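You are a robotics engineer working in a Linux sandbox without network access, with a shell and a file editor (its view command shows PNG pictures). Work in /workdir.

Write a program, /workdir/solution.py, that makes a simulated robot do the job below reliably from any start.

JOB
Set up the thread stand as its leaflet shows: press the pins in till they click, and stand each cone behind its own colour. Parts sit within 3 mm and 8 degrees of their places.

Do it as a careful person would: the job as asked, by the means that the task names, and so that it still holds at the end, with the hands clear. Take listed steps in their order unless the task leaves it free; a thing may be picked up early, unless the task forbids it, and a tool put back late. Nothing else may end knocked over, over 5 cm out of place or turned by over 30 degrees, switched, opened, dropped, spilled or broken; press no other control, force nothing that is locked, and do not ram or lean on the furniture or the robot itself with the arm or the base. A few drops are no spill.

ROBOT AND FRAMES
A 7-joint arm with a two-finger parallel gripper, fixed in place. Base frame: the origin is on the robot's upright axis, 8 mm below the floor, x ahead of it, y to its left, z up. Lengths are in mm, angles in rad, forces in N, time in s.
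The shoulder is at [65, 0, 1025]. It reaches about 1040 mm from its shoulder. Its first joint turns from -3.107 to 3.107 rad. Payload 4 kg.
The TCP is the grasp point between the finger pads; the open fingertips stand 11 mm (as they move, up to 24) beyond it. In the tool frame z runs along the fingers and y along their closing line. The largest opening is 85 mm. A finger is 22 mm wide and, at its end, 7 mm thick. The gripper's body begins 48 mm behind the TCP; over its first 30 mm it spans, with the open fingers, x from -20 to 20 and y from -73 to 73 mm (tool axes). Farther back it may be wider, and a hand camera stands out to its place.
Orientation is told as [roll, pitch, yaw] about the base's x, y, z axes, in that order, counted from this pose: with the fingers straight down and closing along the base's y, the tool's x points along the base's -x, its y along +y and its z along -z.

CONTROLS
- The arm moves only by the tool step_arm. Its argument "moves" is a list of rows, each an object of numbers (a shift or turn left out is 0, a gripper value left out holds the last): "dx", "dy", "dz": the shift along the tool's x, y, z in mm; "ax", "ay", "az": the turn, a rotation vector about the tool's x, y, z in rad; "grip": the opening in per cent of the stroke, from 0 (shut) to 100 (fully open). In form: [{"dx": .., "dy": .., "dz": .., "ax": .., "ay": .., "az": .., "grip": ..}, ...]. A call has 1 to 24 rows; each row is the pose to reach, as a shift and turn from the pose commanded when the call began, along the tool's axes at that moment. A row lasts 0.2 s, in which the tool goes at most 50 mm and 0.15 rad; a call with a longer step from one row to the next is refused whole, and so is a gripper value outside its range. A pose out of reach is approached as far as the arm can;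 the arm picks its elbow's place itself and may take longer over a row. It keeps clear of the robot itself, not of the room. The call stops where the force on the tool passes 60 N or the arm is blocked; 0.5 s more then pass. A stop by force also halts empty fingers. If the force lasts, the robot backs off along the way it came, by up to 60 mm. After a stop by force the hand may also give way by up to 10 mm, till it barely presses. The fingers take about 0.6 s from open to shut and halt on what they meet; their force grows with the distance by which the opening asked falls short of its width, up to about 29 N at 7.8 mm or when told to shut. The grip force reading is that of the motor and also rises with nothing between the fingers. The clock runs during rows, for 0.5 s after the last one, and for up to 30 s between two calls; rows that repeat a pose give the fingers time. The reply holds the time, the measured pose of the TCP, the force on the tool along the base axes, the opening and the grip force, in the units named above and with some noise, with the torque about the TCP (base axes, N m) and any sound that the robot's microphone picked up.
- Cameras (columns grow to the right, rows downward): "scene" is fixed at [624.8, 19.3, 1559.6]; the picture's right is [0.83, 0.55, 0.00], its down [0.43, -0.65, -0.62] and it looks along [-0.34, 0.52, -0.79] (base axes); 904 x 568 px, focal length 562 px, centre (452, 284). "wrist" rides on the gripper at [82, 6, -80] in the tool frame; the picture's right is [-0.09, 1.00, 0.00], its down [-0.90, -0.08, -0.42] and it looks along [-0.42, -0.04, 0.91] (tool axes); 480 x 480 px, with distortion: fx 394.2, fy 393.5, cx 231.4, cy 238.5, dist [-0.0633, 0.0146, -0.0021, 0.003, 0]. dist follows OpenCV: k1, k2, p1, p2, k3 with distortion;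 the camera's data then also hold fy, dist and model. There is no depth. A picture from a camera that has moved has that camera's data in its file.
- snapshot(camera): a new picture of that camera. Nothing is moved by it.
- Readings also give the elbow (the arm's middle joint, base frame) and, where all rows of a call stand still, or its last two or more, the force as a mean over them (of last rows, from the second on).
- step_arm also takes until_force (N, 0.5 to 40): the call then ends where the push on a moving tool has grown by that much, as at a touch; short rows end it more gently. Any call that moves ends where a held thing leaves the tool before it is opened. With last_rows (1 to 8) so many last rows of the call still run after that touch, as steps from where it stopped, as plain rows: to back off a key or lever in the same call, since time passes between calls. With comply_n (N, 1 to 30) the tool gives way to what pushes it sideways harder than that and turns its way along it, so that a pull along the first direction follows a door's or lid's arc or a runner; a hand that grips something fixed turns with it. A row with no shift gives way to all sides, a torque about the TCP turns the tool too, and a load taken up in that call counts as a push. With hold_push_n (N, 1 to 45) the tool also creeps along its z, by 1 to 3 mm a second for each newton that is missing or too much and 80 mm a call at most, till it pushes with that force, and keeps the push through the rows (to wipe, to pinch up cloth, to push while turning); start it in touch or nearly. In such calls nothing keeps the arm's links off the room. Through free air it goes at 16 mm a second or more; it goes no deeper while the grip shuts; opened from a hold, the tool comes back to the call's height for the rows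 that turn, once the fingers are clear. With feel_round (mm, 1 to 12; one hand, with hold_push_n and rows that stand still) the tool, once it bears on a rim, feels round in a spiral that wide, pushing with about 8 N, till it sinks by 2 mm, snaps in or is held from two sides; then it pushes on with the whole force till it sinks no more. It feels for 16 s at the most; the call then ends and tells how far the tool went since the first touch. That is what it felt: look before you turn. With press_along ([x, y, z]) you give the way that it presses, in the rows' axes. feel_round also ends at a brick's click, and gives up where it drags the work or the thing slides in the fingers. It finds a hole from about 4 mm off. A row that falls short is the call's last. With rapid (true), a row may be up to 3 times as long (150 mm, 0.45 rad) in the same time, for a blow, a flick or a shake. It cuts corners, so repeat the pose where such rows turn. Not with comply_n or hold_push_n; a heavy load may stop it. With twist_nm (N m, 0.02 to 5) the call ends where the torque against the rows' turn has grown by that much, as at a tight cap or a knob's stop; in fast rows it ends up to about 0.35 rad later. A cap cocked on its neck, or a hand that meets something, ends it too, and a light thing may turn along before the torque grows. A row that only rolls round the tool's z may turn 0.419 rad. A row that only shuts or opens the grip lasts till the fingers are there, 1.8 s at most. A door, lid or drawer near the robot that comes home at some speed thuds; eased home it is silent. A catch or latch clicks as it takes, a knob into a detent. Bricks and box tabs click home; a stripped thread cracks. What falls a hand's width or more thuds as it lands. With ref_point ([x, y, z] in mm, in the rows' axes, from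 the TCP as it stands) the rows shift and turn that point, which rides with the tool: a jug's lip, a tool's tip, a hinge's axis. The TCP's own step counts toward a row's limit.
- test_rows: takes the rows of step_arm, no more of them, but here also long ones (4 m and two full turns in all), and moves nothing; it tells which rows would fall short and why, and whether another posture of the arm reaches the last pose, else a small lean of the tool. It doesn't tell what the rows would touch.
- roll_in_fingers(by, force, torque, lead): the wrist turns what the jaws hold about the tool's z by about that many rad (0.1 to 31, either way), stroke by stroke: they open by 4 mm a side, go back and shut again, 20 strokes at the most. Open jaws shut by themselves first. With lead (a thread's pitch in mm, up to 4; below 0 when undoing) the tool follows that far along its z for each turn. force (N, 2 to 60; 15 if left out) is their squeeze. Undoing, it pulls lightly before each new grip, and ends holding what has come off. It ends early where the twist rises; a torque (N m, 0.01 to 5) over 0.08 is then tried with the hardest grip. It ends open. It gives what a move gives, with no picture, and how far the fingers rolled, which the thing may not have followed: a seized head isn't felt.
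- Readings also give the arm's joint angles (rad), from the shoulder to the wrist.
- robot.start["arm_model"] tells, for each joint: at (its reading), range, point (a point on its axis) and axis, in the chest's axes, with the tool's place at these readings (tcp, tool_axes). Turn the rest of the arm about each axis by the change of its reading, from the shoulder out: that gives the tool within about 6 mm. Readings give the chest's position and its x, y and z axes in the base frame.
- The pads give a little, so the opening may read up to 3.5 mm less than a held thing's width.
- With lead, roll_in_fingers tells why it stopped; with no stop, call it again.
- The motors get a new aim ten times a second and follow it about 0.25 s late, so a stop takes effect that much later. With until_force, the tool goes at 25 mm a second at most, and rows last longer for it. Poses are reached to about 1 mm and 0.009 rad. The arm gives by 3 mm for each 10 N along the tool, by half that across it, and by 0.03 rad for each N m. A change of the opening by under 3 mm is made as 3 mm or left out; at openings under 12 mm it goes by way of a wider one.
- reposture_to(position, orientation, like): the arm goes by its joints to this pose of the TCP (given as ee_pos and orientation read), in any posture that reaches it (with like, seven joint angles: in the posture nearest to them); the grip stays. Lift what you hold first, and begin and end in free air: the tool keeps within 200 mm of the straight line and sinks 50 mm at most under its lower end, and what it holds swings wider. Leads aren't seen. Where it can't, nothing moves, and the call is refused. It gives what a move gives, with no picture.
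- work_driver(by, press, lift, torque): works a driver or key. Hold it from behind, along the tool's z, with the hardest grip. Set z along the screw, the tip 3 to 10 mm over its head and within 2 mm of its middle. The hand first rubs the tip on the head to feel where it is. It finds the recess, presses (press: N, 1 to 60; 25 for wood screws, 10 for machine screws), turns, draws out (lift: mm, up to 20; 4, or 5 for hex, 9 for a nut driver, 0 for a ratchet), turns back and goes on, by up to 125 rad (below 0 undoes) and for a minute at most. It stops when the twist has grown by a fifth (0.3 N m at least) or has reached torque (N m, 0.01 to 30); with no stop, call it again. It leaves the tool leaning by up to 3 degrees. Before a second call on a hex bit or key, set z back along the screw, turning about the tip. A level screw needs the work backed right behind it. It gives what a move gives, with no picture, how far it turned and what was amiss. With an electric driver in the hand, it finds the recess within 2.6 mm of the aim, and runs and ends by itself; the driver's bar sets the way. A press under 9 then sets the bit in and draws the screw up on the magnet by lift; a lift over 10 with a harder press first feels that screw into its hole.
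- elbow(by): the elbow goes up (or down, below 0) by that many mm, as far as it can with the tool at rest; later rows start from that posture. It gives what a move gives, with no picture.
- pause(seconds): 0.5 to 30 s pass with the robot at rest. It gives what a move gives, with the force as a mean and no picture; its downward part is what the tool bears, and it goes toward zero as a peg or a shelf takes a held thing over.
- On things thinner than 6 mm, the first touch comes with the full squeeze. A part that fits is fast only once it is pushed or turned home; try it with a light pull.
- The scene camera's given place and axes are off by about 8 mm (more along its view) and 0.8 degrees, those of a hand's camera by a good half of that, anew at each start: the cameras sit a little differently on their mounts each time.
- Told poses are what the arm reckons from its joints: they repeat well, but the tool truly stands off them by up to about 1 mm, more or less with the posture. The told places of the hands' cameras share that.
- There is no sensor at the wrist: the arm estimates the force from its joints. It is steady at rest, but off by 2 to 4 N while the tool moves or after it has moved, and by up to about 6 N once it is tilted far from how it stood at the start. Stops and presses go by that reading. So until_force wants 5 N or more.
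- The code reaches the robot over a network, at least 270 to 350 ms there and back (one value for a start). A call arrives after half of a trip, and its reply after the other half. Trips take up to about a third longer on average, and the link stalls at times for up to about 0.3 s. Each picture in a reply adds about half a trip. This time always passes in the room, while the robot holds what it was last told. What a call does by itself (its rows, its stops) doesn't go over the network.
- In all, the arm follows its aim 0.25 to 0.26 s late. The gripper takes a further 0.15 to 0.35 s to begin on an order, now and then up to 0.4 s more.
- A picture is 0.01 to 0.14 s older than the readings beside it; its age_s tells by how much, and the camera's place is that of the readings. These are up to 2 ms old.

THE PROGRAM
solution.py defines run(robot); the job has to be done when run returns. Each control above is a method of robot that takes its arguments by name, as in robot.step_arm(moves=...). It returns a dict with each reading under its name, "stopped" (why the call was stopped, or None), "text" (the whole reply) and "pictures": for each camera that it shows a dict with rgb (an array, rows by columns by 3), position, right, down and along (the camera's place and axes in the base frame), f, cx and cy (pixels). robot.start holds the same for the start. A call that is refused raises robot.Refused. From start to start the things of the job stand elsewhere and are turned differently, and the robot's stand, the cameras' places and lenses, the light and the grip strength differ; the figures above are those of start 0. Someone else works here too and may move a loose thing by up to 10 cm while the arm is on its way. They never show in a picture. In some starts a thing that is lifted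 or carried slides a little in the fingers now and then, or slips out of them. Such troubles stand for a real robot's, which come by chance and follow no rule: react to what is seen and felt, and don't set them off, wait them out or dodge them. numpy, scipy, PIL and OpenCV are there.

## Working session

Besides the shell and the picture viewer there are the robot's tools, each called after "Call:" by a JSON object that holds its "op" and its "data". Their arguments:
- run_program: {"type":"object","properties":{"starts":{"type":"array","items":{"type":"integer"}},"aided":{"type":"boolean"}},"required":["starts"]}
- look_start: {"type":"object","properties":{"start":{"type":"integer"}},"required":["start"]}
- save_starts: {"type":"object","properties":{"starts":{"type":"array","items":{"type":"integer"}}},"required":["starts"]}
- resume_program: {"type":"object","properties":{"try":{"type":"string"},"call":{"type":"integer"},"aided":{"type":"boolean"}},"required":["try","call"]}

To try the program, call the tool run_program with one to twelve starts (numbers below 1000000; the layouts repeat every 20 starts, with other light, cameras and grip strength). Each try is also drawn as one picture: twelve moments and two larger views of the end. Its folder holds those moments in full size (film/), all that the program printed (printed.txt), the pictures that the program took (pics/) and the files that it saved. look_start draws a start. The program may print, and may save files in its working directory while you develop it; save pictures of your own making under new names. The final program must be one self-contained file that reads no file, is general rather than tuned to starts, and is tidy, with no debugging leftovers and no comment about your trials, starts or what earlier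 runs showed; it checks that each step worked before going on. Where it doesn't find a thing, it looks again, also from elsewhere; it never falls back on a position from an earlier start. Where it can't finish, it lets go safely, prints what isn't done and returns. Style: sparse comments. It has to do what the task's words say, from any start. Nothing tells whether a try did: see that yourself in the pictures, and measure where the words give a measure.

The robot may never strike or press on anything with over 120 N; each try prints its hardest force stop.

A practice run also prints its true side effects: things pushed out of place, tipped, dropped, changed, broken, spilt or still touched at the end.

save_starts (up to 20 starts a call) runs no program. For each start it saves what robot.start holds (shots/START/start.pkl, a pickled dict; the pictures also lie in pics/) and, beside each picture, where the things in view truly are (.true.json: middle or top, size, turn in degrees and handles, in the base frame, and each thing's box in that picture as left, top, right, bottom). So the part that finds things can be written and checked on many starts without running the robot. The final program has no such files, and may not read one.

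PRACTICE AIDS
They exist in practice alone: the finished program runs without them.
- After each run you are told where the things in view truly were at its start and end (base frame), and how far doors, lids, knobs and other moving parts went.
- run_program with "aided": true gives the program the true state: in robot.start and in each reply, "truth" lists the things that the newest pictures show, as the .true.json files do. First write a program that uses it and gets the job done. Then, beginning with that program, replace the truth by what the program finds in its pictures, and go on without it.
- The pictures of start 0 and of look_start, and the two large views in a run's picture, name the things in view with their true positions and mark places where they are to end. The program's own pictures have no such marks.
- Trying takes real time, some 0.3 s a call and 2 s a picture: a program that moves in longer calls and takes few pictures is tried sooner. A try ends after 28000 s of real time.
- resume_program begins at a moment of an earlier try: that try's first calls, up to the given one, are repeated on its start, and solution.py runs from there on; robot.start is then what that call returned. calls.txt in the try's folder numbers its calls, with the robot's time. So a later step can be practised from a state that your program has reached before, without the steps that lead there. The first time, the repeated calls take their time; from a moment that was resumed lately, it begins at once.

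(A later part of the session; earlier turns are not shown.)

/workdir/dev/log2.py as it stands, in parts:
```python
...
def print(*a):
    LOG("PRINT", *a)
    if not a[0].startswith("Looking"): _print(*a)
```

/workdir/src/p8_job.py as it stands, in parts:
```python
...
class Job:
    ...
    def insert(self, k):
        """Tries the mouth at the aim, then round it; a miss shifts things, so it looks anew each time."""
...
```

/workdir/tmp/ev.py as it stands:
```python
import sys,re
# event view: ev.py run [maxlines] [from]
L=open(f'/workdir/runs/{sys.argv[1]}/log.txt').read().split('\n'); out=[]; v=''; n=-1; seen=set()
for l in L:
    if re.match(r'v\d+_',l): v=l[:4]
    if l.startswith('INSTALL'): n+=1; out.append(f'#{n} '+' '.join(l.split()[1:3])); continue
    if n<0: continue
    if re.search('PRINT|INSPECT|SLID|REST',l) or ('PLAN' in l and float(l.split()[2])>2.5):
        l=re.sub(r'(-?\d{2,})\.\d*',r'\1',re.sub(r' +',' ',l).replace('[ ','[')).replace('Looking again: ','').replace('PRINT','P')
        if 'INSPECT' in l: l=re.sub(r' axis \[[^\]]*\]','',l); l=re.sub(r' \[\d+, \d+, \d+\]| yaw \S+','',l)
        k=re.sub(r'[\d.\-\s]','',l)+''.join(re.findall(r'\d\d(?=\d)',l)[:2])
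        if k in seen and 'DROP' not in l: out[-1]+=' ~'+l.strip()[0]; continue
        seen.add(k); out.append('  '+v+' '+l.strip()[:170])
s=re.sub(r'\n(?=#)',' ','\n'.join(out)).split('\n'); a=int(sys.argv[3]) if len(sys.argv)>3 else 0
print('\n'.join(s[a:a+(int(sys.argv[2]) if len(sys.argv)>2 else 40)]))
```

```bash
cd /workdir && cat src/p2_vision.py src/p4_find.py
```

```text
def grain_of(image):
    """Edges as vectors of up to unit length, at twice the angle of their normals."""
    gx, gy = (cv2.Sobel(image, -1, *d, scale=1 / 8) for d in ((1, 0), (0, 1)))
    xx, yy, xy = (gx * gx).mean(2), (gy * gy).mean(2), (gx * gy).mean(2)
    total = xx + yy + (1.2 + 0.035 * image.mean(2)) ** 2
    return np.stack([(xx - yy) / total, 2 * xy / total], -1)


class View:
    """A picture with its camera; `fix` corrects the camera's told place and axes."""

    def __init__(self, picture, fix=np.zeros(6), mount=None, opening=None):
        self.rgb = picture["rgb"].astype(np.float32)
        self.focal = np.array([picture["f"], picture.get("fy", picture["f"])])
        self.centre = np.array([picture["cx"], picture["cy"]])
        self.dist = np.array(picture.get("dist", np.zeros(5)), float)
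        u, _, vt = np.linalg.svd(np.array([picture["right"], picture["down"], picture["along"]]).T)
        self.told = np.array(picture["position"], float), u @ vt
        self.correct(fix)
        self.in_the_way = []
        if mount is not None:
            R = self.told[1] @ mount[1].T
            self.tool = self.told[0] - R @ mount[0], R
            for centre, axes, half in hand_boxes(opening, whole=False):
                self.block(box_planes(-half - 0.3, half + 0.3), self.tool[0] + R @ centre, R @ axes)
        self.smooth = cv2.GaussianBlur(self.rgb, (0, 0), 0.8)
        self.grain = grain_of(self.smooth)
        self.heed = np.ones_like(self.rgb[..., :1])

    def block(self, planes, p, R):
        normals = planes[:, :3] @ R.T
        self.in_the_way.append(np.c_[normals, planes[:, 3] + normals @ p])

    def correct(self, fix):
        p, R = self.told
        self.eye, self.R = p + R @ fix[3:], R @ turn(fix[:3])

    def project(self, points):
        q = (points - self.eye) @ self.R
        depth = np.maximum(q[..., 2], 1.0)
        x, y = q[..., 0] / depth, q[..., 1] / depth
        k1, k2, p1, p2, k3 = self.dist
        r = np.minimum(x * x + y * y, 1.6)
        g = 1 + r * (k1 + r * (k2 + r * k3))
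        return self.centre + self.focal * np.stack([x * (g + 2 * p1 * y + 2 * p2 * x) + p2 * r,
                                                    y * (g + 2 * p2 * x + 2 * p1 * y) + p1 * r], -1)

    def onto(self, pixels, z):
        """Where the pixels' rays meet the level z."""
        flat = (np.array(pixels, float).reshape(-1, 1, 2) - self.centre) / self.focal
        flat = cv2.undistortPoints(flat, np.eye(3), self.dist)[:, 0]
        rays = np.c_[flat, np.ones(len(flat))] @ self.R.T
        return self.eye + rays * ((z - self.eye[2]) / rays[:, 2:])

    def framed(self, pixels, margin=3):
        h, w = self.rgb.shape[:2]
        x, y = pixels[..., 0], pixels[..., 1]
        return (x > margin) & (y > margin) & (x < w - 1 - margin) & (y < h - 1 - margin)

    def shows(self, points, blockers=()):
        ok = self.framed(self.project(points)) & ~hidden(points, self.eye, self.in_the_way)
        for part in blockers:
            ok &= ~hidden(part.local(points), part.local(self.eye), part.shape.solids)
        return ok

    def sample(self, pixels, image=None):
        image = self.rgb if image is None else image
        where = [pixels[..., 1], pixels[..., 0]]
        return np.stack([ndimage.map_coordinates(image[..., k], where, order=1, mode="nearest")
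                         for k in range(image.shape[2])], -1)

    def colours(self, points):
        return self.sample(self.project(points), self.smooth)

    def grain_at(self, grid):
        """The edges of the picture as it looks when laid over a grid of points, and where it has any."""
        pixels = self.project(grid).astype(np.float32)
        inside = self.framed(pixels, 6)[..., None]
        image, heed = (cv2.remap(layer, pixels, None, cv2.INTER_LINEAR) for layer in (self.smooth, self.heed))
        return inside * heed[..., None] * grain_of(image), inside

    def outline(self, part, blockers=()):
        """The part's visible edge points, their pixels and the edges' normals in the picture."""
        eye = part.local(self.eye)
        edges = part.shape.outline(eye)
        end_on = abs((unit(edges[:, :3] - eye) * edges[:, 3:]).sum(1)) > 0.99
        edges = edges[~end_on & self.shows(part.at(edges[:, :3]), blockers)]
        points = part.at(edges[:, :3])
        pixels = self.project(points)
        along = unit(self.project(points + 0.1 * edges[:, 3:] @ part.R.T) - pixels)
        return points, pixels, np.c_[-along[:, 1], along[:, 0]]

    def support(self, points, normals):
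        """How well the picture's edges agree with these, from -1 to 1 for each."""
        pixels = self.project(points)
        inside = self.framed(pixels)
        ij = np.where(inside[..., None], pixels + 0.5, 0).astype(int)
        grain = self.grain[ij[..., 1], ij[..., 0]]
        nx, ny = normals[..., 0], normals[..., 1]
        return inside * (grain[..., 0] * (nx * nx - ny * ny) + grain[..., 1] * 2 * nx * ny)

    def edge_offsets(self, pixels, normals, window):
        """For each pixel: the distance along its normal to the likeliest edge, and a weight."""
        t = np.arange(-window - 2, window + 2.01, 0.5)
        along = np.c_[normals[:, 1], -normals[:, 0]]
        spots = pixels[:, None] + normals[:, None] * t[:, None]
        profile = sum(self.sample(spots + k * along[:, None]) for k in (-1.2, 0, 1.2)) / 3
        slope = ndimage.gaussian_filter1d(profile, 1.3, axis=1, order=1, mode="nearest")
        slope = 2 * np.sqrt((slope ** 2).mean(2))
        strength = slope / (1.2 + 0.035 * profile.mean(2))
        trust = strength ** 2 / (1 + strength ** 2) * self.sample(spots, self.heed)[..., 0]
        peak = (slope > np.roll(slope, 1, 1)) & (slope >= np.roll(slope, -1, 1)) & (abs(t) <= window)
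        merit = peak * trust * strength ** 0.25 * np.exp(-(t / window) ** 2)
        k, i = np.clip(merit.argmax(1), 1, len(t) - 2), np.arange(len(pixels))
        a, b, c = slope[i, k - 1], slope[i, k], slope[i, k + 1]
        shift = np.clip(0.25 * (c - a) / np.maximum(2 * b - a - c, 1e-6), -0.25, 0.25)
        return t[k] + shift, peak[i, k] * trust[i, k]


def near_sight(part, view, others):
    """The other parts that could hide some of this one."""
    def cone_of(thing):
        ray = thing.middle - view.eye
        return unit(ray), norm(thing.skin[::5] - thing.middle).max() / norm(ray)

    ray, spread = cone_of(part)
    return [o for o in others for r, s in [cone_of(o)] if norm(r - ray) < 1.2 * (s + spread)]


def rate(part, views, steps, pivot, others=(), doubt=10):
    """Edge support of the part after each of the steps (shift, turn about the pivot)."""
    total, count = np.zeros(len(steps)), 0
    turns = turn(steps[:, 3:]) if steps[:, 3:].any() else None
    for view in views:
        points, _, normals = view.outline(part, near_sight(part, view, others))
        if len(points) < 8:
            continue
        skip = max(1, len(points) // 55)
        points, normals = points[::skip], normals[::skip]
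        moved = points if turns is None else pivot + (points - pivot) @ turns.transpose(0, 2, 1)
        total += view.support(moved + steps[:, None, :3], normals).sum(1)
        count += len(points)
    return total / (count + doubt)


def search(part, views, spread, pivot=None, frame=np.eye(3), others=(), count=700, pull=0.02):
    """The best supported pose within +-spread (shifts and turns in the frame's axes)."""
    pivot = part.middle if pivot is None else pivot
    rng = np.random.default_rng(0)
    best = np.zeros((1, 6))
    for width, n in ((1, count), (0.3, count // 2), (0.1, count // 3)):
        tries = best[rng.integers(len(best), size=n)] + width * rng.uniform(-1, 1, (n, 6))
        tries = np.r_[best, tries] * (np.array(spread) > 0)
        steps = ((tries * spread).reshape(-1, 3) @ frame.T).reshape(-1, 6)
        order = np.argsort(pull * (tries ** 2).sum(1) - rate(part, views, steps, pivot, others))
        best = tries[order[:6]]
    return part.nudged(steps[order[0]], pivot)


def fit(part, views, sigma, pivot=None, frame=np.eye(3), others=(), prior=None, windows=(3.5, 2.5, 2, 1.5)):
    """Pulls the part's outline onto the pictures' edges; sigma is its freedom about the prior."""
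    prior = part if prior is None else prior
    anchor = prior.middle if pivot is None else pivot
    hinge = prior.local(anchor)
    stiff = np.kron(np.eye(2), frame.T) / np.maximum(sigma, 1e-4)[:, None]
    blockers = [near_sight(part, view, others) for view in views]
    score = 0.0
    for window in windows:
        pivot = part.at(hinge)
        rows, offsets, trust = [np.zeros((0, 6))], [[]], [[]]
        for view, hiding in zip(views, blockers):
            points, pixels, normals = view.outline(part, hiding)
            if len(points):
                d, w = view.edge_offsets(pixels, normals, window)
                g = np.stack([((view.project(points + 0.1 * e) - pixels) * normals).sum(1) for e in (X, Y, Z)], 1) * 10
                rows.append(np.c_[g, np.cross(points - pivot, g)])
                offsets.append(d)
                trust.append(w)
        J, d, w = np.vstack(rows), np.concatenate(offsets), np.concatenate(trust)
        drift = stiff @ np.r_[pivot - anchor, rotvec(part.R @ prior.R.T)]
        step = np.zeros(6)
        for soft in (window, window / 2, window / 3):
            k = w / (1 + ((d - J @ step) / soft) ** 2)
            step = np.linalg.solve((J.T * k) @ J + stiff.T @ stiff, J.T @ (k * d) - stiff.T @ drift)
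        part = part.nudged(step, pivot)
        score = (w * np.exp(-((d - J @ step) / 0.9) ** 2)).sum() / (len(d) + 10)
    part.score = score
    return part


def hue(colour):
    """A colour's hue and saturation as a complex number."""
    return colour @ np.exp(2j * np.pi * np.arange(3) / 3) / (colour.sum(-1) + 0.1)


def greenness(colour):
    return (hue(colour) * np.exp(-2.65j)).real


def pair_colours(first, second):
    """Index pairs of like colours; only how the colours of each set differ from each other counts."""
    def traits(colours):
        hues, shades = hue(colours), np.log(colours.mean(1))
        hues, shades = ((x - x.mean()) / (x.std() + 1e-6) for x in (hues, shades))
        return np.c_[hues.real, hues.imag, 0.4 * shades]

    return zip(*linear_sum_assignment(traits(np.array(first)) @ traits(np.array(second)).T, maximize=True))


def dark_spots(view, share):
    """Pixels at the middles of small round spots with less than that share of the brightness round them."""
    grey = view.smooth.max(2)
    paper = cv2.morphologyEx(grey, cv2.MORPH_CLOSE, cv2.getStructuringElement(cv2.MORPH_ELLIPSE, (29, 29)))
    _, _, stats, centres = cv2.connectedComponentsWithStats(((grey < share * paper) & (paper > 70)).astype(np.uint8))
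    w, h, area = stats[:, 2:].T
    return centres[(area > 12) & (area < 600) & (area > 0.6 * w * h) & (abs(w - h) < 0.3 * (w + h))]


def find_plate(view):
    """The plate, known by its row of four holes and its outline round them."""
    best, least = None, 0.4
    for centres in filter(len, (dark_spots(view, share) for share in (0.5, 0.68, 0.85))):
        spots = view.onto(centres, view.eye[2] - 1) - view.eye
        for a, b in itertools.permutations(spots, 2):
            pitch = norm(b - a) / 3
            if 0.08 < pitch < 0.6 and all(norm(spots - a - (b - a) * k / 3).min() < 0.04 * pitch for k in (1, 2)):
                plate = Part("plate", 0.96, np.zeros(3), turn(Z * heading(b - a)))
                plate.p = view.eye + (a + b) / 2 * 66 * plate.scale / pitch - plate.at(HOLES.mean(0))
                plate = fit(plate, [view], [3, 3, 3, 0, 0, 0.02], windows=(6, 4, 2.5, 2))
                if plate.score > least:
                    best, least = plate, plate.score
    return best


def clear_marks(view, plate):
    """The holes and dots that show well; glare can wash a dot out."""
    marks = np.r_[HOLES, DOTS]
    points = plate.at(marks)
    contrast = (view.colours(plate.at(marks + 12 * X)) - view.colours(points)).sum(1)
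    return marks[view.framed(view.project(points), 14) & view.shows(points) & (contrast > 25)]


def spot_centre(view, centre, radius):
    """The pixel at the middle of a dark disc that lies level near the given centre."""
    rays = circle(0, 0, 0, 16)[:, :3] / 16
    t = np.linspace(0.3, 1.55, 41) * radius
    for _ in range(3):
        profile = view.sample(view.project(centre + rays[:, None] * t[:, None])).sum(2)
        slope = ndimage.gaussian_filter1d(profile, 2.5, axis=1, order=1, mode="nearest")
        weight = np.maximum(slope - slope.max(1, keepdims=True) / 2, 0) + 1e-9
        rim = weight @ t / weight.sum(1)
        ring = least_squares(lambda x: rays[:, :2] @ x[:2] + x[2] - rim, [0, 0, radius], loss="cauchy", f_scale=0.2)
        centre = centre + [*ring.x[:2], 0]
    return view.project(centre)


def calibrate(sightings):
    """The camera's correction, the plate and the misfit in pixels, from (view, rough plate) pairs."""
    seen = []
    for view, plate in sightings:
        clear = clear_marks(view, plate)
        seen.append((view, clear, np.reshape([spot_centre(view, p, 5.2) for p in plate.at(clear)], (-1, 2))))

    def plate_of(x):
        return Part("plate", x[10], x[6:9], turn(Z * x[9]))

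    def misfit(x):
        errors = [10 * x[:3], 0.02 * x[3:6]]
        for view, clear, pixels in seen:
            view.correct(x[:6])
            errors.append((view.project(plate_of(x).at(clear)) - pixels).ravel())
        return np.concatenate(errors)

    rough = sightings[0][1]
    x = least_squares(misfit, np.r_[np.zeros(6), rough.p, heading(rough.R[:, 0]), rough.scale], x_scale="jac").x
    x = least_squares(misfit, x, x_scale="jac", loss="cauchy", f_scale=0.7).x
    return x[:6], plate_of(x), np.median(abs(misfit(x)))


def felt_colour(views, bench):
    points = bench.grid((-400, 400, -120, 120), 10).reshape(-1, 3)
    return np.median(np.vstack([view.colours(points[view.shows(points)]) for view in views]), 0)


def backdrop(views, bench):
    """Points on the leaflet: it leans back from where the mat's green ends behind the board."""
    grid = bench.grid((-450, 451, 146, 400), 2)[:, ::4]
    green = np.any([view.framed(view.project(grid)) & (greenness(view.colours(grid) / bench.felt) > 0.04)
                    for view in views], 0)
    covered = ndimage.binary_opening(~green, np.ones((5, 13)))
    covered[-1] = True
    rows = []
    for height in np.r_[0:30:6, 30:265:18]:
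        first = ndimage.minimum_filter1d(covered.argmax(0), 1 + 2 * int(height / 30 + 0.7))
        rows.append(grid[first, np.arange(len(first))] + height * (Z + 0.55 * bench.rack.R[:, 1]))
    return np.vstack(rows)


def news(view, earlier, bench):
    """The view, blind to the hand and to the edges that the earlier views show in the same places."""
    h, w = view.rgb.shape[:2]
    rays = view.onto(np.indices((w, h)).T, view.eye[2] - 1).reshape(h, w, 3) - view.eye
    ground = view.eye + rays * (view.eye[2] - bench.level(BOARD[4]))
    for z in map(bench.level, (BOARD[5], RACK[5], PLATE[5])):
        higher = view.eye + rays * (view.eye[2] - z)
        ground = np.where((bench.floor(higher) > z - 1)[..., None], higher, ground)
    way = unit(cv2.GaussianBlur(view.grain, (0, 0), 1.5))
    known = np.zeros((h, w), np.float32)
    for old in earlier:
        known = np.maximum(known, (cv2.GaussianBlur(old.grain_at(ground)[0], (0, 0), 1.5) * way).sum(2))
    hand = hidden(ground[::4, ::4].reshape(-1, 3), view.eye, view.in_the_way).reshape(known[::4, ::4].shape)
    known += cv2.resize(ndimage.maximum_filter(hand, 5).astype(np.uint8), (w, h))
    view = copy.copy(view)
    view.heed = np.clip((0.35 - known[..., None]) / 0.2, 0, 1)
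    view.grain = view.grain * view.heed
    return view


def peaks(score, apart, count=40):
    tops = np.argwhere((score == ndimage.maximum_filter(score, apart)) & (score > 0))
    return [tuple(tops[k]) for k in np.argsort(-score[tuple(tops.T)])[:count]]


def vacant(grid, bench):
    """Where no known part stands, on this side of the leaflet."""
    taken = np.vstack([bench.plate.at([SOCKET])] + [part.skin for part in bench.parts])[:, :2]
    foot, spots = (bench.rack.local(p) for p in (bench.backdrop[bench.backdrop[:, 2] < bench.level(-5)], grid))
    in_front = spots[..., 1] < np.interp(spots[..., 0], foot[:, 0], foot[:, 1]) + 10
    return in_front & (KDTree(taken).query(grid[..., :2], distance_upper_bound=9)[0] > 8)


def standing_guesses(kind, views, bench, area):
    """Slides the upright part's outline over the area."""
    grid = bench.grid(area, 1.3 if kind == "mast" else 2.5)
    score = np.zeros(grid.shape[:2])
    part = Part(kind, bench.rack.scale, grid[0, 0], bench.rack.R)
    for i, j in itertools.product(*(range(0, n, 28) for n in score.shape)):
        tile = grid[i:i + 28, j:j + 28]
        part = part.posed(tile.mean((0, 1)), part.R)
        shifts = tile.reshape(-1, 3) - part.p
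        support = rate(part, views, np.c_[shifts, 0 * shifts], part.p, doubt=100)
        score[i:i + 28, j:j + 28] = support.reshape(tile.shape[:2])
    return [part.posed(grid[ij], part.R) for ij in peaks(score * vacant(grid, bench), 11)]


def lying_guesses(kind, views, bench, area, heights=(-8, 0, 8, 17)):
    """Turns and slides the outline of a part that lies flat over pictures made from above."""
    cell, board, stance = 1.5, bench.rack, turn(Y * KIT[kind].repose)
    part = Part(kind, 1.0, np.zeros(3), stance)
    part.p = -part.middle * [1, 1, 0] - Z * part.skin[:, 2].min()
    edges = part.shape.outline(part.local(Z * 2000))
    points, tangents = part.at(edges[:, :3]), edges[:, 3:] @ stance.T
    flat, half = abs(tangents[:, 2]) < 0.7, int(norm(points).max() / cell) + 2
    yaws = np.arange(0, np.pi * (2 if kind in ("holder", "cone") else 1), 1.5 / half)
    patterns = np.zeros((len(yaws), 2, 2 * half + 1, 2 * half + 1), np.float32)
    for yaw, pattern in zip(yaws, patterns):
        x, y, _ = np.round(half + turn(Z * yaw) @ points[flat].T / cell).astype(int)
        angle = 2 * (heading(tangents[flat].T) + yaw)
        pattern[:, y, x] = -np.cos(angle), -np.sin(angle)
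    grid = bench.grid(np.add(area, [-60, 60, -60, 60]), cell)
    floor, highest = grid[..., 2].copy(), ndimage.maximum_filter(grid[..., 2], 2 * half)
    best = np.zeros(grid.shape)
    for z in map(bench.level, heights):
        grid[..., 2] = z + board.scale * np.median(points[:, 2])
        grain, seen = map(sum, zip(*(view.grain_at(grid) for view in views)))
        grain, possible = (grain / (seen + 0.5)).astype(np.float32), (floor < z + 2) & (highest > z - 2)
        for yaw, pattern in zip(yaws, patterns):
            score = sum(cv2.filter2D(grain[..., k], -1, pattern[k], borderType=cv2.BORDER_CONSTANT) for k in (0, 1))
            better = possible & (score > best[..., 0])
            best[better, 0], best[better, 1:] = score[better], (yaw, z)
    return [Part(kind, board.scale, np.r_[grid[ij][:2], best[ij][2]] + board.scale * R @ part.p, R @ stance)
            for ij in peaks(best[..., 0] * vacant(grid, bench), 15) for R in [board.R @ turn(Z * best[ij][1])]]


def colour_of(part, views, bench):
    """The part's colour as a multiple of the felt's, or None where it doesn't show."""
    points = part.middle + 0.6 * (part.skin - part.middle)
    samples = [colour for view in views
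               for colour in view.colours(points[view.shows(points, near_sight(part, view, bench.others(part)))])]
    return np.median(samples, 0) / bench.felt if len(samples) > 10 else None


def suits(kind, colour, thread_hues):
    """Whether a part of this kind could have that colour."""
    if colour is None:
        return False
    if kind == "holder":
        return colour.mean() < 0.75 and abs(hue(colour)) < 0.07
    if kind == "cone":
        return abs(hue(colour)) > 0.05 and min((abs(hue(colour) / h - 1) for h in thread_hues), default=0) < 0.42
    if kind == "bar":
        return colour.mean() > 0.6 and greenness(colour) > 0.015
    return colour.mean() > 0.4 and greenness(colour) < 0.04 and abs(hue(colour)) < 0.08


def likeness(part):
    """The least score of a true find."""
    return KIT[part.kind].likeness - 0.13 * part.lying


def surplus(part):
    return part.score - likeness(part)


def along_gleam(part, views):
    """A lying pin has faint edges, so it is centred on the bright streak along its back."""
    if part.kind != "pin" or not part.lying or not views:
        return part
    side, t = unit(np.cross(Z, part.R[:, 2])), np.linspace(0.1, 0.9, 15)
    back = part.p + np.outer(t, part.top - part.p) + 3 * Z
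    ends = np.array(list(itertools.product(np.arange(-6, 6.1, 0.5), repeat=2)))
    lines = back + (ends @ [1 - t, t])[..., None] * side
    gleam = sum(weight * view.colours(lines + d * side).sum(2) @ view.shows(back)
                for view in views for d, weight in ((0, 2), (4, -1), (-4, -1)))
    a, b = ends[gleam.argmax()]
    return part.nudged(np.r_[side * (a + b) / 2, Z * (b - a) / norm(part.top - part.p)], part.middle)


def detail_score(detail, part, views):
    return fit(Part(detail, part.scale, part.p, part.R), views, [1, 1, 1, 0.01, 0.01, 0.01]).score


def by_eyelets(bar, views, bench, others):
    """The bar on its side if its eyelets show next to it, else the bar as it is."""
    best, least = bar, 0.4
    for roll in () if bar.lying else (np.pi / 2, -np.pi / 2):
        side = bench.rested(bar.turned(bar.R[:, 0] * (roll - np.arcsin(bar.R[2, 1]))))
        side = fit(search(side, views, [3, 3, 3, 0, 0, 0], others=others), views, [3, 3, 3, 0.05, 0.05, 0.05], others=others)
        score = detail_score("eyelets", side, views)
        if score > least:
            best, least = side, score
    return best


def askew(guess, bench):
    """Other ways that the part could rest there, and how far to search round each."""
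    if guess.kind == "bar":
        return [guess.turned(guess.R[:, 0] * a) for a in (-0.5, -0.25, 0, 0.25, 0.5)], [5, 5, 6, 0.12, 0.06, 0.03]
    if guess.lying:
        side, slope = unit(np.cross(Z, guess.R[:, 2])), KIT[guess.kind].repose - guess.tilt
        ways = [guess.turned(side * (slope + a)).turned(Z * yaw) for yaw in (0, np.pi) for a in (-0.2, 0, 0.2)]
        return [bench.rested(way) for way in ways], [5, 6, 5 + guess.shape.height / 10, 0.05, 0.12, 0]
    tips = [guess.R @ turn(Z * k * np.pi / 4) @ X * 0.35 for k in range(8)]
    if guess.kind == "holder":
        return [guess.turned(tip) for tip in [*tips, guess.R[:, 0] * np.pi]], [6, 6, 7, 0.12, 0.12, 0]
    if guess.kind == "cone":
        ways = [guess.nudged(np.r_[0, 0, 0, share * tip], guess.p) for tip in tips for share in (0.7, 1.4)]
        return ways, [10, 10, 10, 0.12, 0.12, 0]
    return [guess.turned(Z * a) for a in (-0.52, 0, 0.52) if guess.kind == "mast"], [3, 3, 0, 0.02, 0.02, 0.26]


def settle(guess, views, bench, enough=0.6):
    """The guess fitted to the pictures; unless that fits well enough, it is also tried askew."""
    def merit(part):
        on_an_edge = np.ptp([bench.floor(part.skin, margin) for margin in (-6, 6)]) > 0
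        return part.score - (0.12 < part.tilt < 1.2) * (0.04 if on_an_edge else 0.15)

    others = bench.others(guess)
    if guess.kind == "bar" or guess.tilt > 0.1:
        best = search(guess, views, [4, 4, 3, 0, 0, 0.03], others=others)
        best = fit(best, views, [4, 4, 2, 0.02, 0.02, 0.2], others=others)
    else:
        best = search(guess, views, [3, 3, 0, 0, 0, 0], others=others)
        best = fit(best, views, [3, 3, 0.5, 0.006, 0.006, 0.2], others=others)
    ways, spread = askew(guess, bench)
    least = merit(best) + 0.02 * (guess.tilt < 0.1)
    for way in ways if merit(best) < enough else ():
        way = search(way, views, spread, frame=guess.R, others=others)
        way = fit(way, views, [4, 4, 4, 0.1, 0.1, 0.1], others=others)
        if merit(way) > least:
            best, least = way, merit(way)
    if best.kind == "bar":
        best = by_eyelets(best, views, bench, others)
        best.score = min(best.score, detail_score("hub", best, views) + 0.05)
        return best
    return bench.laid(along_gleam(best, views)) if best.lying else best


def on_seat(seat, views, others):
    """The part as it shows on this seat, at any height of its travel."""
    half = KIT[seat.kind].travel / 2
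    higher = search(seat.posed(seat.p + Z * half, seat.R), views, [1, 1, half, 0.03, 0.03, 0], others=others)
    home = search(seat, views, [1, 1, 1, 0.03, 0.03, 0], seat.p, others=others)
    higher, home = (fit(part, views, [0.5, 0.5, 2, 0.02, 0.02, 0.03], part.p, others=others) for part in (higher, home))
    return higher if higher.score > home.score + 0.05 else home


def sits(part, seat):
    """Whether a part shows on its seat; heights show less exactly than places."""
    error = part.middle - seat.middle
    return norm(error[:2]) < 3 and abs(error[2]) < 6 and part.tilt < 0.1


def overlaps(part, other):
    if other.seat is not None and other.kind != part.kind and norm((part.p - other.p)[:2]) < 3:
        return False
    core = other.local(part.middle + 0.5 * (part.skin - part.middle))
    inside = np.any([(core @ planes[:, :3].T < planes[:, 3] + 2).all(1) for planes in other.shape.solids], 0)
    return inside.mean() > 0.3


def finds(guesses, views, bench):
    """What could be a missing part among the guesses, the likeliest first."""
    def credible(part):
        colour = colour_of(part, views, bench)
        return part.middle[2] > bench.floor(part.middle, -2) and suits(part.kind, colour, bench.thread_hues)

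    guesses = guesses[:2] + list(filter(credible, guesses[2:]))
    found = [settle(guess, views, bench) for k, guess in enumerate(guesses) if k < bench.missing(guess.kind) + 7]
    return sorted(filter(credible, found), key=lambda part: -part.score)


def usual_finds(kind, views, bench, area):
    """What could be a part of this kind that is in its store, or stands as it is laid out."""
    stored = [Part(kind, bench.rack.scale, bench.rack.at(spot), bench.rack.R) for spot in KIT[kind].stores]
    if kind == "bar":
        guesses = lying_guesses(kind, views, bench, area)
    else:
        guesses = standing_guesses(kind, views, bench, area)
    return [settle(part, views, bench) for part in stored] + finds(guesses, views, bench)
```

```bash
cd /workdir && cat src/p6_eyes.py; python tmp/ev.py 029_start220 40; python tmp/ev.py 029_start229 40
```

```text
# Where to look (x, y in the board's frame), and the hand's yaw against the board in quarter turns.
OVERVIEW = ((-300, 0, 1), (-140, 30, 1), (20, 0, 1), (170, 40, 1), (300, -40, 1), (410, 40, 1), (370, 70, 2))
CROSSWISE = ((420, -40, 0.2), (250, 60, 0.2), (80, -60, 0.2), (-90, 60, 0.2), (-280, 0, 1.8), (-60, -40, 2), (120, 60, 2))
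OUTSKIRTS = ((540, -60, 1), (500, 200, 1), (280, 240, 1), (40, 240, 1), (-200, 240, 1), (-430, 180, 1), (-500, -60, 1))
NEAR, WIDE = (-500, 540, -210, 260), (-660, 680, -260, 430)
FAINT, SURE = 0.27, 0.08


class Eyes:
    """Finds the things with the hand's camera and keeps the bench up to date."""

    def __init__(self, arm):
        self.arm, self.bench = arm, arm.bench
        self.dots, self.first_views = None, ()

    def sight_plate(self):
        """Looks where the scene camera points, then farther and farther from there."""
        scene = View(self.arm.robot.start["pictures"]["scene"])
        aim = scene.onto(scene.centre, TABLE + 100)[0] - 100 * Z
        fan = [[*(self.arm.shoulder[:2] + r * np.array([np.cos(a), np.sin(a)])), TABLE]
               for r in (450, 650) for a in np.arange(-2.4, 2.5, 0.4)]
        targets = [aim, aim] + sorted(np.array(fan), key=lambda p: norm(p - aim))
        for target, pitch in zip(targets, itertools.cycle((0.3, -0.1))):
            try:
                view = self.arm.look(target, 430, heading(target - self.arm.shoulder) - np.pi / 2, pitch)
            except Trouble:
                continue
            plate = find_plate(view)
            if plate:
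                return view, plate
        raise Trouble("the stand's base was not found")

    def measure_plate(self):
        """Sees the plate from several sides, which also tells how the camera sits on the hand."""
        arm, bench = self.arm, self.bench
        arm.unwind()
        sightings = [self.sight_plate()]
        rough = sightings[0][1]
        bench.unexplored = rough.p[2] + 150
        middle, yaw = rough.at([0, -25, 18]), heading(rough.R[:, 0])
        for distance, spin, pitch, roll in ((300, 0, 0.3, 0.3), (290, 0, 0, -0.2), (290, -1.57, 0.6, 0),
                                            (290, -1.57, 0, 0), (300, -3.14, 0.1, 0), (330, -3.14, 0.4, 0.2),
                                            (330, -2.3, 0.3, 0), (330, -0.8, 0.3, 0)):
            view = arm.look(middle, distance, yaw + spin, pitch, roll)
            plate = find_plate(view)
            if plate:
                sightings.append((view, plate))
            if len(sightings) >= 6:
                arm.fix, bench.plate, misfit = calibrate(sightings)
                if misfit < 0.5:
                    bench.rack = Part("rack", bench.plate.scale, bench.plate.p, bench.plate.R)
                    return [view for view, _ in sightings]
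        raise Trouble("the stand's base could not be measured")

    def sweep(self, places):
        board, views = self.bench.rack, []
        self.bench.unexplored = board.p[2] + 190
        for x, y, quarters in places:
            with contextlib.suppress(Trouble):
                views.append(self.arm.look(board.at([x, y, 0]), 400, heading(board.R[:, 0]) - quarters * np.pi / 2))
        self.bench.unexplored = 0
        if not views:
            raise Trouble("the table cannot be looked over")
        return views

    def enter(self, part, views):
        """Adds the part to the bench if it is missing and the find can be believed."""
        bench = self.bench
        part.colour = colour_of(part, views, bench)
        if bench.missing(part.kind) and surplus(part) > 0 and part.colour is not None:
            if not any(overlaps(part, other) for other in bench.others()):
                bench.parts.append(part)

    def survey(self):
        arm, bench = self.arm, self.bench
        close_views = self.measure_plate()
        views = self.sweep(OVERVIEW)
        arm.fix, bench.plate, _ = calibrate([(view, bench.plate) for view in close_views + views])
        bench.rack = Part("rack", bench.plate.scale, bench.plate.p, bench.plate.R)
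        bench.felt = felt_colour(views, bench)
        bench.backdrop = backdrop(views, bench)
        self.dots = [np.mean([view.colours(dot)[0] for view in close_views + views if view.shows(dot)[0]], 0)
                     for dot in bench.plate.at(DOTS)[:, None]]
        for kind in ("pin", "mast", "cone", "holder", "bar"):
            for part in usual_finds(kind, views, bench, NEAR):
                self.enter(part, views)
        for part in bench.loose():
            part.adopt(max(part, settle(part, views, bench), key=lambda find: find.score))
        if any(map(bench.missing, KIT)):
            self.seek()
        self.first_views = close_views + views
        if not bench.missing("cone"):
            bench.thread_hues = [hue(part.colour) for part in bench.parts if part.kind == "cone"]

    def inspect(self, find):
        """Views of the find from three sides close by."""
        yaw = heading(find.p - self.arm.shoulder) - np.pi
        distance = 210 + norm(find.skin - find.middle).max()
        views = []
        for spin in (1.4, 0, -1.4):
            with contextlib.suppress(Trouble):
                views.append(self.arm.look(find.middle, distance, yaw + spin, pitch=0.1))
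        return views

    def close_look(self, find):
        """The find as it shows close by, and those views; what lies flat has to be new in its place."""
        views = self.inspect(find)
        if find.lying:
            views = [news(view, self.first_views, self.bench) for view in views]
        return settle(find, views, self.bench, enough=1), views

    def refresh(self, views):
        """Follows what has shifted a little and forgets what is gone."""
        bench = self.bench
        if not self.check_plate(views):
            x, y, _ = bench.rack.local(bench.plate.p)
            shifts = bench.grid((x - 130, x + 130, y - 130, y + 130), 2).reshape(-1, 3) - bench.plate.p
            steps = np.c_[shifts * [1, 1, 0], 0 * shifts]
            plate = bench.plate.nudged(steps[rate(bench.plate, views, steps, bench.plate.p).argmax()], bench.plate.p)
            bench.move_plate(search(plate, views, [20, 20, 0, 0, 0, 0.25], count=8000))
            self.check_plate(views)
        for part in bench.loose():
            part.adopt(settle(part, views, bench))
            if surplus(part) < 2 * SURE * part.lying:
                bench.parts.remove(part)

    def candidates(self, kind, views, area):
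        bench = self.bench
        found = usual_finds(kind, views, bench, area)
        seats = [bench.seat(kind, k) for k in range(len(KIT[kind].seats)) if not bench.seated(kind, k)]
        found += [on_seat(seat, views, bench.others()) for seat in seats]
        if kind == "cone":
            found += finds([seat.posed(seat.p + 25 * Z, seat.R) for seat in seats], views, bench)
        if kind != "bar":
            changes = [news(view, self.first_views, bench) for view in views]
            found += finds(lying_guesses(kind, changes, bench, area), changes, bench)
        return sorted(found, key=surplus, reverse=True)

    def seek(self):
        """Looks over the table, then from other sides and farther out, till every part is found."""
        def promising(find):
            known = bench.others() + [part for part, _ in doubtful if part.kind == find.kind]
            return bench.missing(find.kind) and surplus(find) > -SURE and not any(overlaps(find, o) for o in known)

        bench, views, doubtful = self.bench, [], []
        for places, area in ((OVERVIEW, NEAR), (CROSSWISE, NEAR), (OUTSKIRTS, WIDE)):
            views += self.sweep(places)
            self.refresh(views)
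            bench.backdrop = backdrop([*self.first_views, *views], bench)
            for kind in filter(bench.missing, KIT):
                found = filter(promising, self.candidates(kind, views, area))
                for part, close in map(self.close_look, itertools.islice(found, bench.missing(kind) + 2)):
                    if surplus(part) > SURE:
                        self.enter(part, close)
                    else:
                        doubtful.append((part, close))
            if not any(map(bench.missing, KIT)):
                return
        for part, close in sorted(doubtful, key=lambda look: -surplus(look[0])):
            self.enter(part, close)

    def check_plate(self, views, *in_the_way):
        plate, others = self.bench.plate, [*self.bench.parts, *in_the_way]
        seen = search(plate, views, [4, 4, 0, 0, 0, 0.02], others=others)
        seen = fit(seen, views, [2, 2, 0, 0, 0, 0.005], others=others, prior=plate)
        if seen.score > 0.45:
            self.bench.move_plate(seen)
        return seen.score > 0.45

    def check_loose(self, part):
        """The part as it shows under the open fingers."""
        view, others = self.arm.snap(), self.bench.others(part)
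        lean = 0.004 if part.tilt < 0.1 else 0.03
        seen = search(part, [view], [6, 6, 0, 0, 0, 0.1 * part.lying], others=others)
        seen = fit(seen, [view], [3, 3, 0.5, lean, lean, 0.05], others=others, prior=part)
        if seen.score < min(FAINT, 0.7 * likeness(part) + 0.04):
            raise Trouble(f"the {part.kind} is not where it was")
        return along_gleam(seen, [view])

    def check_held(self, view):
        """The held part as it shows; where it has slid in the fingers, that is noted."""
        p, R = view.tool
        part, pivot = self.bench.held.carried(p, R), p + PAD * R[:, 2]
        kept = fit(part, [view], [0.8, 0.5, 0.4, 0.005, 0.015, 0.005], pivot, R)
        askew = search(part, [view], [6, 0, 12, 0, 0.35, 0], pivot, R, count=2500)
        slips = [fit(askew, [view], [1, 0.5, 5, 0.005, 0.08, 0.005], pivot, R, prior=part)]
        down = unit(R[2, 1] * R[:, 1] - Z)
        for way in [down] + [part.R[:, 0], -part.R[:, 0]] * (part.kind == "bar"):
            for length in np.arange(3, ((pivot - part.skin) @ way).max() + 4, 3):
                slip = part.posed(part.p + length * way, part.R)
                slips.append(fit(slip, [view], [0.8, 0.5, 1.5, 0.005, 0.015, 0.005], pivot, R))
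        slid = max(slips, key=lambda slip: slip.score)
        moved = norm(view.project(slid.skin) - view.project(part.skin)).max()
        if slid.score < kept.score + 0.04 or moved < 4.5:
            return kept
        self.bench.held = slid.seen_from(p, R)
        return slid

    def check_seated(self, kind, k, views):
        seat = self.bench.seat(kind, k)
        seen = on_seat(seat, views, self.bench.others(self.bench.seated(kind, k)))
        return seen.score > FAINT and sits(seen, seat)
#0 pin 0 #1 pin 1 #2 pin 2 #3 pin 3 #4 mast 0 #5 bar 0
  v024 P DROPPED bar at [295 -70 299].
  v034 INSPECT holder [473 426 769] s0.70 tilt 0 => holder [473 426 769] s0.53 tilt 0 tilt 0 truth-mine [0.06 0.69 0.15]
  v037 INSPECT bar [434 380 763 ] s0.63 tilt 3 => bar [434 380 760] s0.56 tilt 7 tilt 0 truth-mine [0.3 0.38 7.53] #6 bar 0
  v042 HOLD SLID fit check_held bar score 0.53 [4.75 0. 33] -> [5.67 -0.06 31] axis [-0.24 -0. -0.97] -> [-0.25 -0. -0.97] [292, 570, 1005] tilt 4 yaw -44 truth-mine [-0.08 -0.0
  v043 P The thread stand is set up.
#0 pin 0 #1 pin 1
  v015 P the pin slipped out of the fingers.
  v025 INSPECT pin [548 422 758] s0.53 tilt 90 => pin [548 423 758] s0.47 tilt 90 tilt 90 truth-mine [-0.33 -0.25 -0.05] #2 pin 1
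  v025 PLAN cost 3.92 w 9.5/24 toolz [0.52 -0.42 -0.74] uv [176 49 5.04] #3 pin 2
  v028 P DROPPED pin at [160 38 65].
  v038 INSPECT pin [519 350 758] s0.43 tilt 90 => pin [519 350 758 ] s0.45 tilt 90 tilt 90 truth-mine [0.11 -1.1 -0.2 ] #4 pin 2
  v038 PLAN cost 4.32 w 9.5/24 toolz [0.51 -0.01 -0.86] uv [214 -23 5.2 ] #5 pin 3 #6 mast 0
  v044 HOLD SLID fit check_held mast score 0.58 [-42 0. 141] -> [-58 0.64 184] axis [0.32 -0. -0.95] -> [0.33 -0. -0.94] [445, 527, 889] tilt 0 yaw 131 truth-mine [0.46 0.2 2.65 #7 bar 0
  v054 PLAN cost 2.65 w 17/32 toolz [-0.17 0.28 -0.95] uv [278 -88 6.26]
  v055 P DROPPED bar at [285 -59 112].
  v065 INSPECT bar [525 268 760] s0.58 tilt 93 => bar [526 268 759] s0.36 tilt 89 tilt 90 truth-mine [2.26 5.04 2.04] #8 bar 0
  v079 PLAN cost 3.86 w 13/28 toolz [0.12 -0.06 -0.99] uv [283 -74 7.04] REST bar [631 386 781] s0.36 tilt 32 axis [-0.39 -0.34 0.85]
  v081 HOLD SLID fit check_held bar score 0.59 [61 7.16 29] -> [60 7.34 29 ] axis [-0. -1. -0.] -> [-0. -1. 0.] [527, 271, 807] tilt 90 yaw 147 truth-mine [2.51 4.99 3.19]
  v084 INSPECT bar [634 382 775] s0.36 tilt 0 => bar [639 379 776] s0.29 tilt 0 tilt 6 truth-mine [0.52 0.17 8.75] #9 bar 0 ~P
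  v085 P the bar is not where it was.
  v095 INSPECT bar [639 379 779] s0.61 tilt 5 => bar [639 379 779] s0.60 tilt 6 tilt 6 truth-mine [0.59 0.41 5.46] #10 bar 0 ~P
  v098 P The thread stand is set up.
```

```bash
cd /workdir && cp -r src tmp/src_v3 && cat > /tmp/e1.py <<'EOF'
import sys; sys.path.insert(0,'/workdir/tmp')
from ed import sub, span
import os; os.chdir('/workdir')
print(open('tmp/ed.py').read())
EOF
python /tmp/e1.py; cat mk.sh; cat dev/log.py | head -80; cat dev/log2.py | head -60
```

```text
def sub(f,a,b,n=1):
    f='/workdir/'+f; s=open(f).read(); assert s.count(a)>=1,(f,a); open(f,'w').write(s.replace(a,b,n))
def span(f,a,b,new):
    f='/workdir/'+f; s=open(f).read(); i=s.index(a); j=s.index(b,i) if b else len(s); open(f,'w').write(s[:i]+new+s[j:])

#!/bin/sh
# ./mk.sh [extra dev files]
cat /workdir/src/p[1-8]_*.py "$@" > /workdir/solution.py


import pickle, sys, time, traceback
np.set_printoptions(precision=2, suppress=True, linewidth=170)
_snap = Arm.snap
def snap(self):
    r = self.robot.snapshot(camera="wrist")
    self.count = getattr(self, "count", -1) + 1
    f = sys._getframe(1)
    while f.f_code.co_name in ("look", "<listcomp>"): f = f.f_back
    self.truth = r.get("truth")
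    b = self.bench
    st = lambda p: None if p is None else (p.kind, p.scale, p.p, p.R)
    name = f"v{self.count:03d}_{f.f_code.co_name}"
    pickle.dump((r, self.reading, dict(fix=self.fix, mount=self.mount, pose=self.pose, parts=[st(p) for p in b.others()], held=st(self.held))), open(name + ".pkl", "wb"))
    v = View(r["pictures"]["wrist"], self.fix, self.mount, self.opening)
    v.name = name
    LOG(name)
    return v
Arm.snap = snap
_log = open("log.txt", "w")
def LOG(*a):
    _log.write(" ".join(map(str, a)) + "\n"); _log.flush()
_step = Arm.step
def step(self, poses, opening=None, **o):
    try:
        return _step(self, poses, opening, **o)
    finally:
        r = self.reading
        f = sys._getframe(1); names = []
        while f and len(names) < 3: names.append(f.f_code.co_name); f = f.f_back
        LOG("  ", "<".join(names), len(poses), o or "", f"t{r['time_s']} p{r['ee_pos']} o{r['orientation']} e{self.measured[0] - self.pose[0]} F{r['contact_force']} w{r['opening']}", "j", np.array(r["joint angles"]), (r["stopped"] or "")[:90],
            {k[:25]: v for k, v in r.items() if k.startswith(("heard", "out of", "the tool went"))} or "")
Arm.step = step
_fit = fit
def fit(part, views, sigma, *a, **k):
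    r = _fit(part, views, sigma, *a, **k)
    n = sys._getframe(1).f_code.co_name
    if n not in ("settle", "finds", "<genexpr>"):
        ref = k.get("prior") or part
        LOG("     fit", n, r.kind, "score %.2f" % r.score, "mid", r.middle, "dfoot", r.p - ref.p, "dtop", r.top - ref.top, "tilt %.1f" % np.degrees(r.tilt))
    return r
def truth_near(arm, part):
    T = [t for t in getattr(arm, "truth", None) or [] if part.kind in t["name"].split()[-1]]
    if T:
        t = min(T, key=lambda t: norm(part.middle - t["centre"]))
        return f"{t['centre']} tilt {t['tilt']} yaw {t['yaw']} truth-mine {t['centre'] - part.middle}"
def say(p): return f"{p.kind} {p.middle} s{p.score:.2f} tilt {np.degrees(p.tilt):.0f} axis {p.R[:, 2]}"
def wrap(cls, name, after=None, before=None):
    old = getattr(cls, name)
    def new(self, *a, **k):
        if before: before(self, *a, **k)
        r = old(self, *a, **k)
        if after: after(self, r, *a, **k)
        return r
    setattr(cls, name, new)
_on_seat = on_seat
def on_seat(seat, views, others):
    r = _on_seat(seat, views, others)
    n = sys._getframe(1).f_code.co_name
    if n != "seek": LOG("     fit", n, r.kind, "score %.2f" % r.score, "dmid", r.middle - seat.middle, "tilt %.1f" % np.degrees(r.tilt))
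    return r
_hold = Eyes.check_held
def check_held(self, view):
    h = self.arm.held
    r = _hold(self, view)
    g = r.seen_from(*view.tool)
    LOG("  HOLD", "SLID" * (h is not self.arm.held), "fit check_held", r.kind, "score %.2f" % r.score, h.p, "->", g.p, "axis", h.R[:, 2], "->", g.R[:, 2], truth_near(self.arm, r))
    return r
Eyes.check_held = check_held
wrap(Job, "install", before=lambda s, p, k: LOG("INSTALL", p.kind, k, "cpu %.0f" % time.process_time()))
def _entered(s, r, p, v):
    f = sys._getframe(2)
    if p in s.bench.parts: LOG("  FOUND", say(p))
wrap(Eyes, "close_look", lambda s, r, f: LOG("  INSPECT", say(f), "=>", say(r[0]), truth_near(s.arm, r[0])))
wrap(Eyes, "enter", _entered)
wrap(Eyes, "refresh", lambda s, r, v: LOG("  MISSING", [k for k in KIT if s.bench.missing(k)]))
wrap(Planner, "plan", lambda s, r, p, seat: LOG("  PLAN", "cost %.2f w %.1f/%.1f" % (r[0].cost, r[0].width, r[0].opening), "toolz", r[0].pose[1][:, 2], "uv", s.bench.rack.local(p.middle), "REST " + say(r[1][0]) if seat not in r[1] else "") if r else LOG("  PLAN REST NONE", say(p), s.bench.rack.local(p.middle)))
_print = print
def print(*a):
    LOG("PRINT", *a)
    if not a[0].startswith("Looking"): _print(*a)
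```

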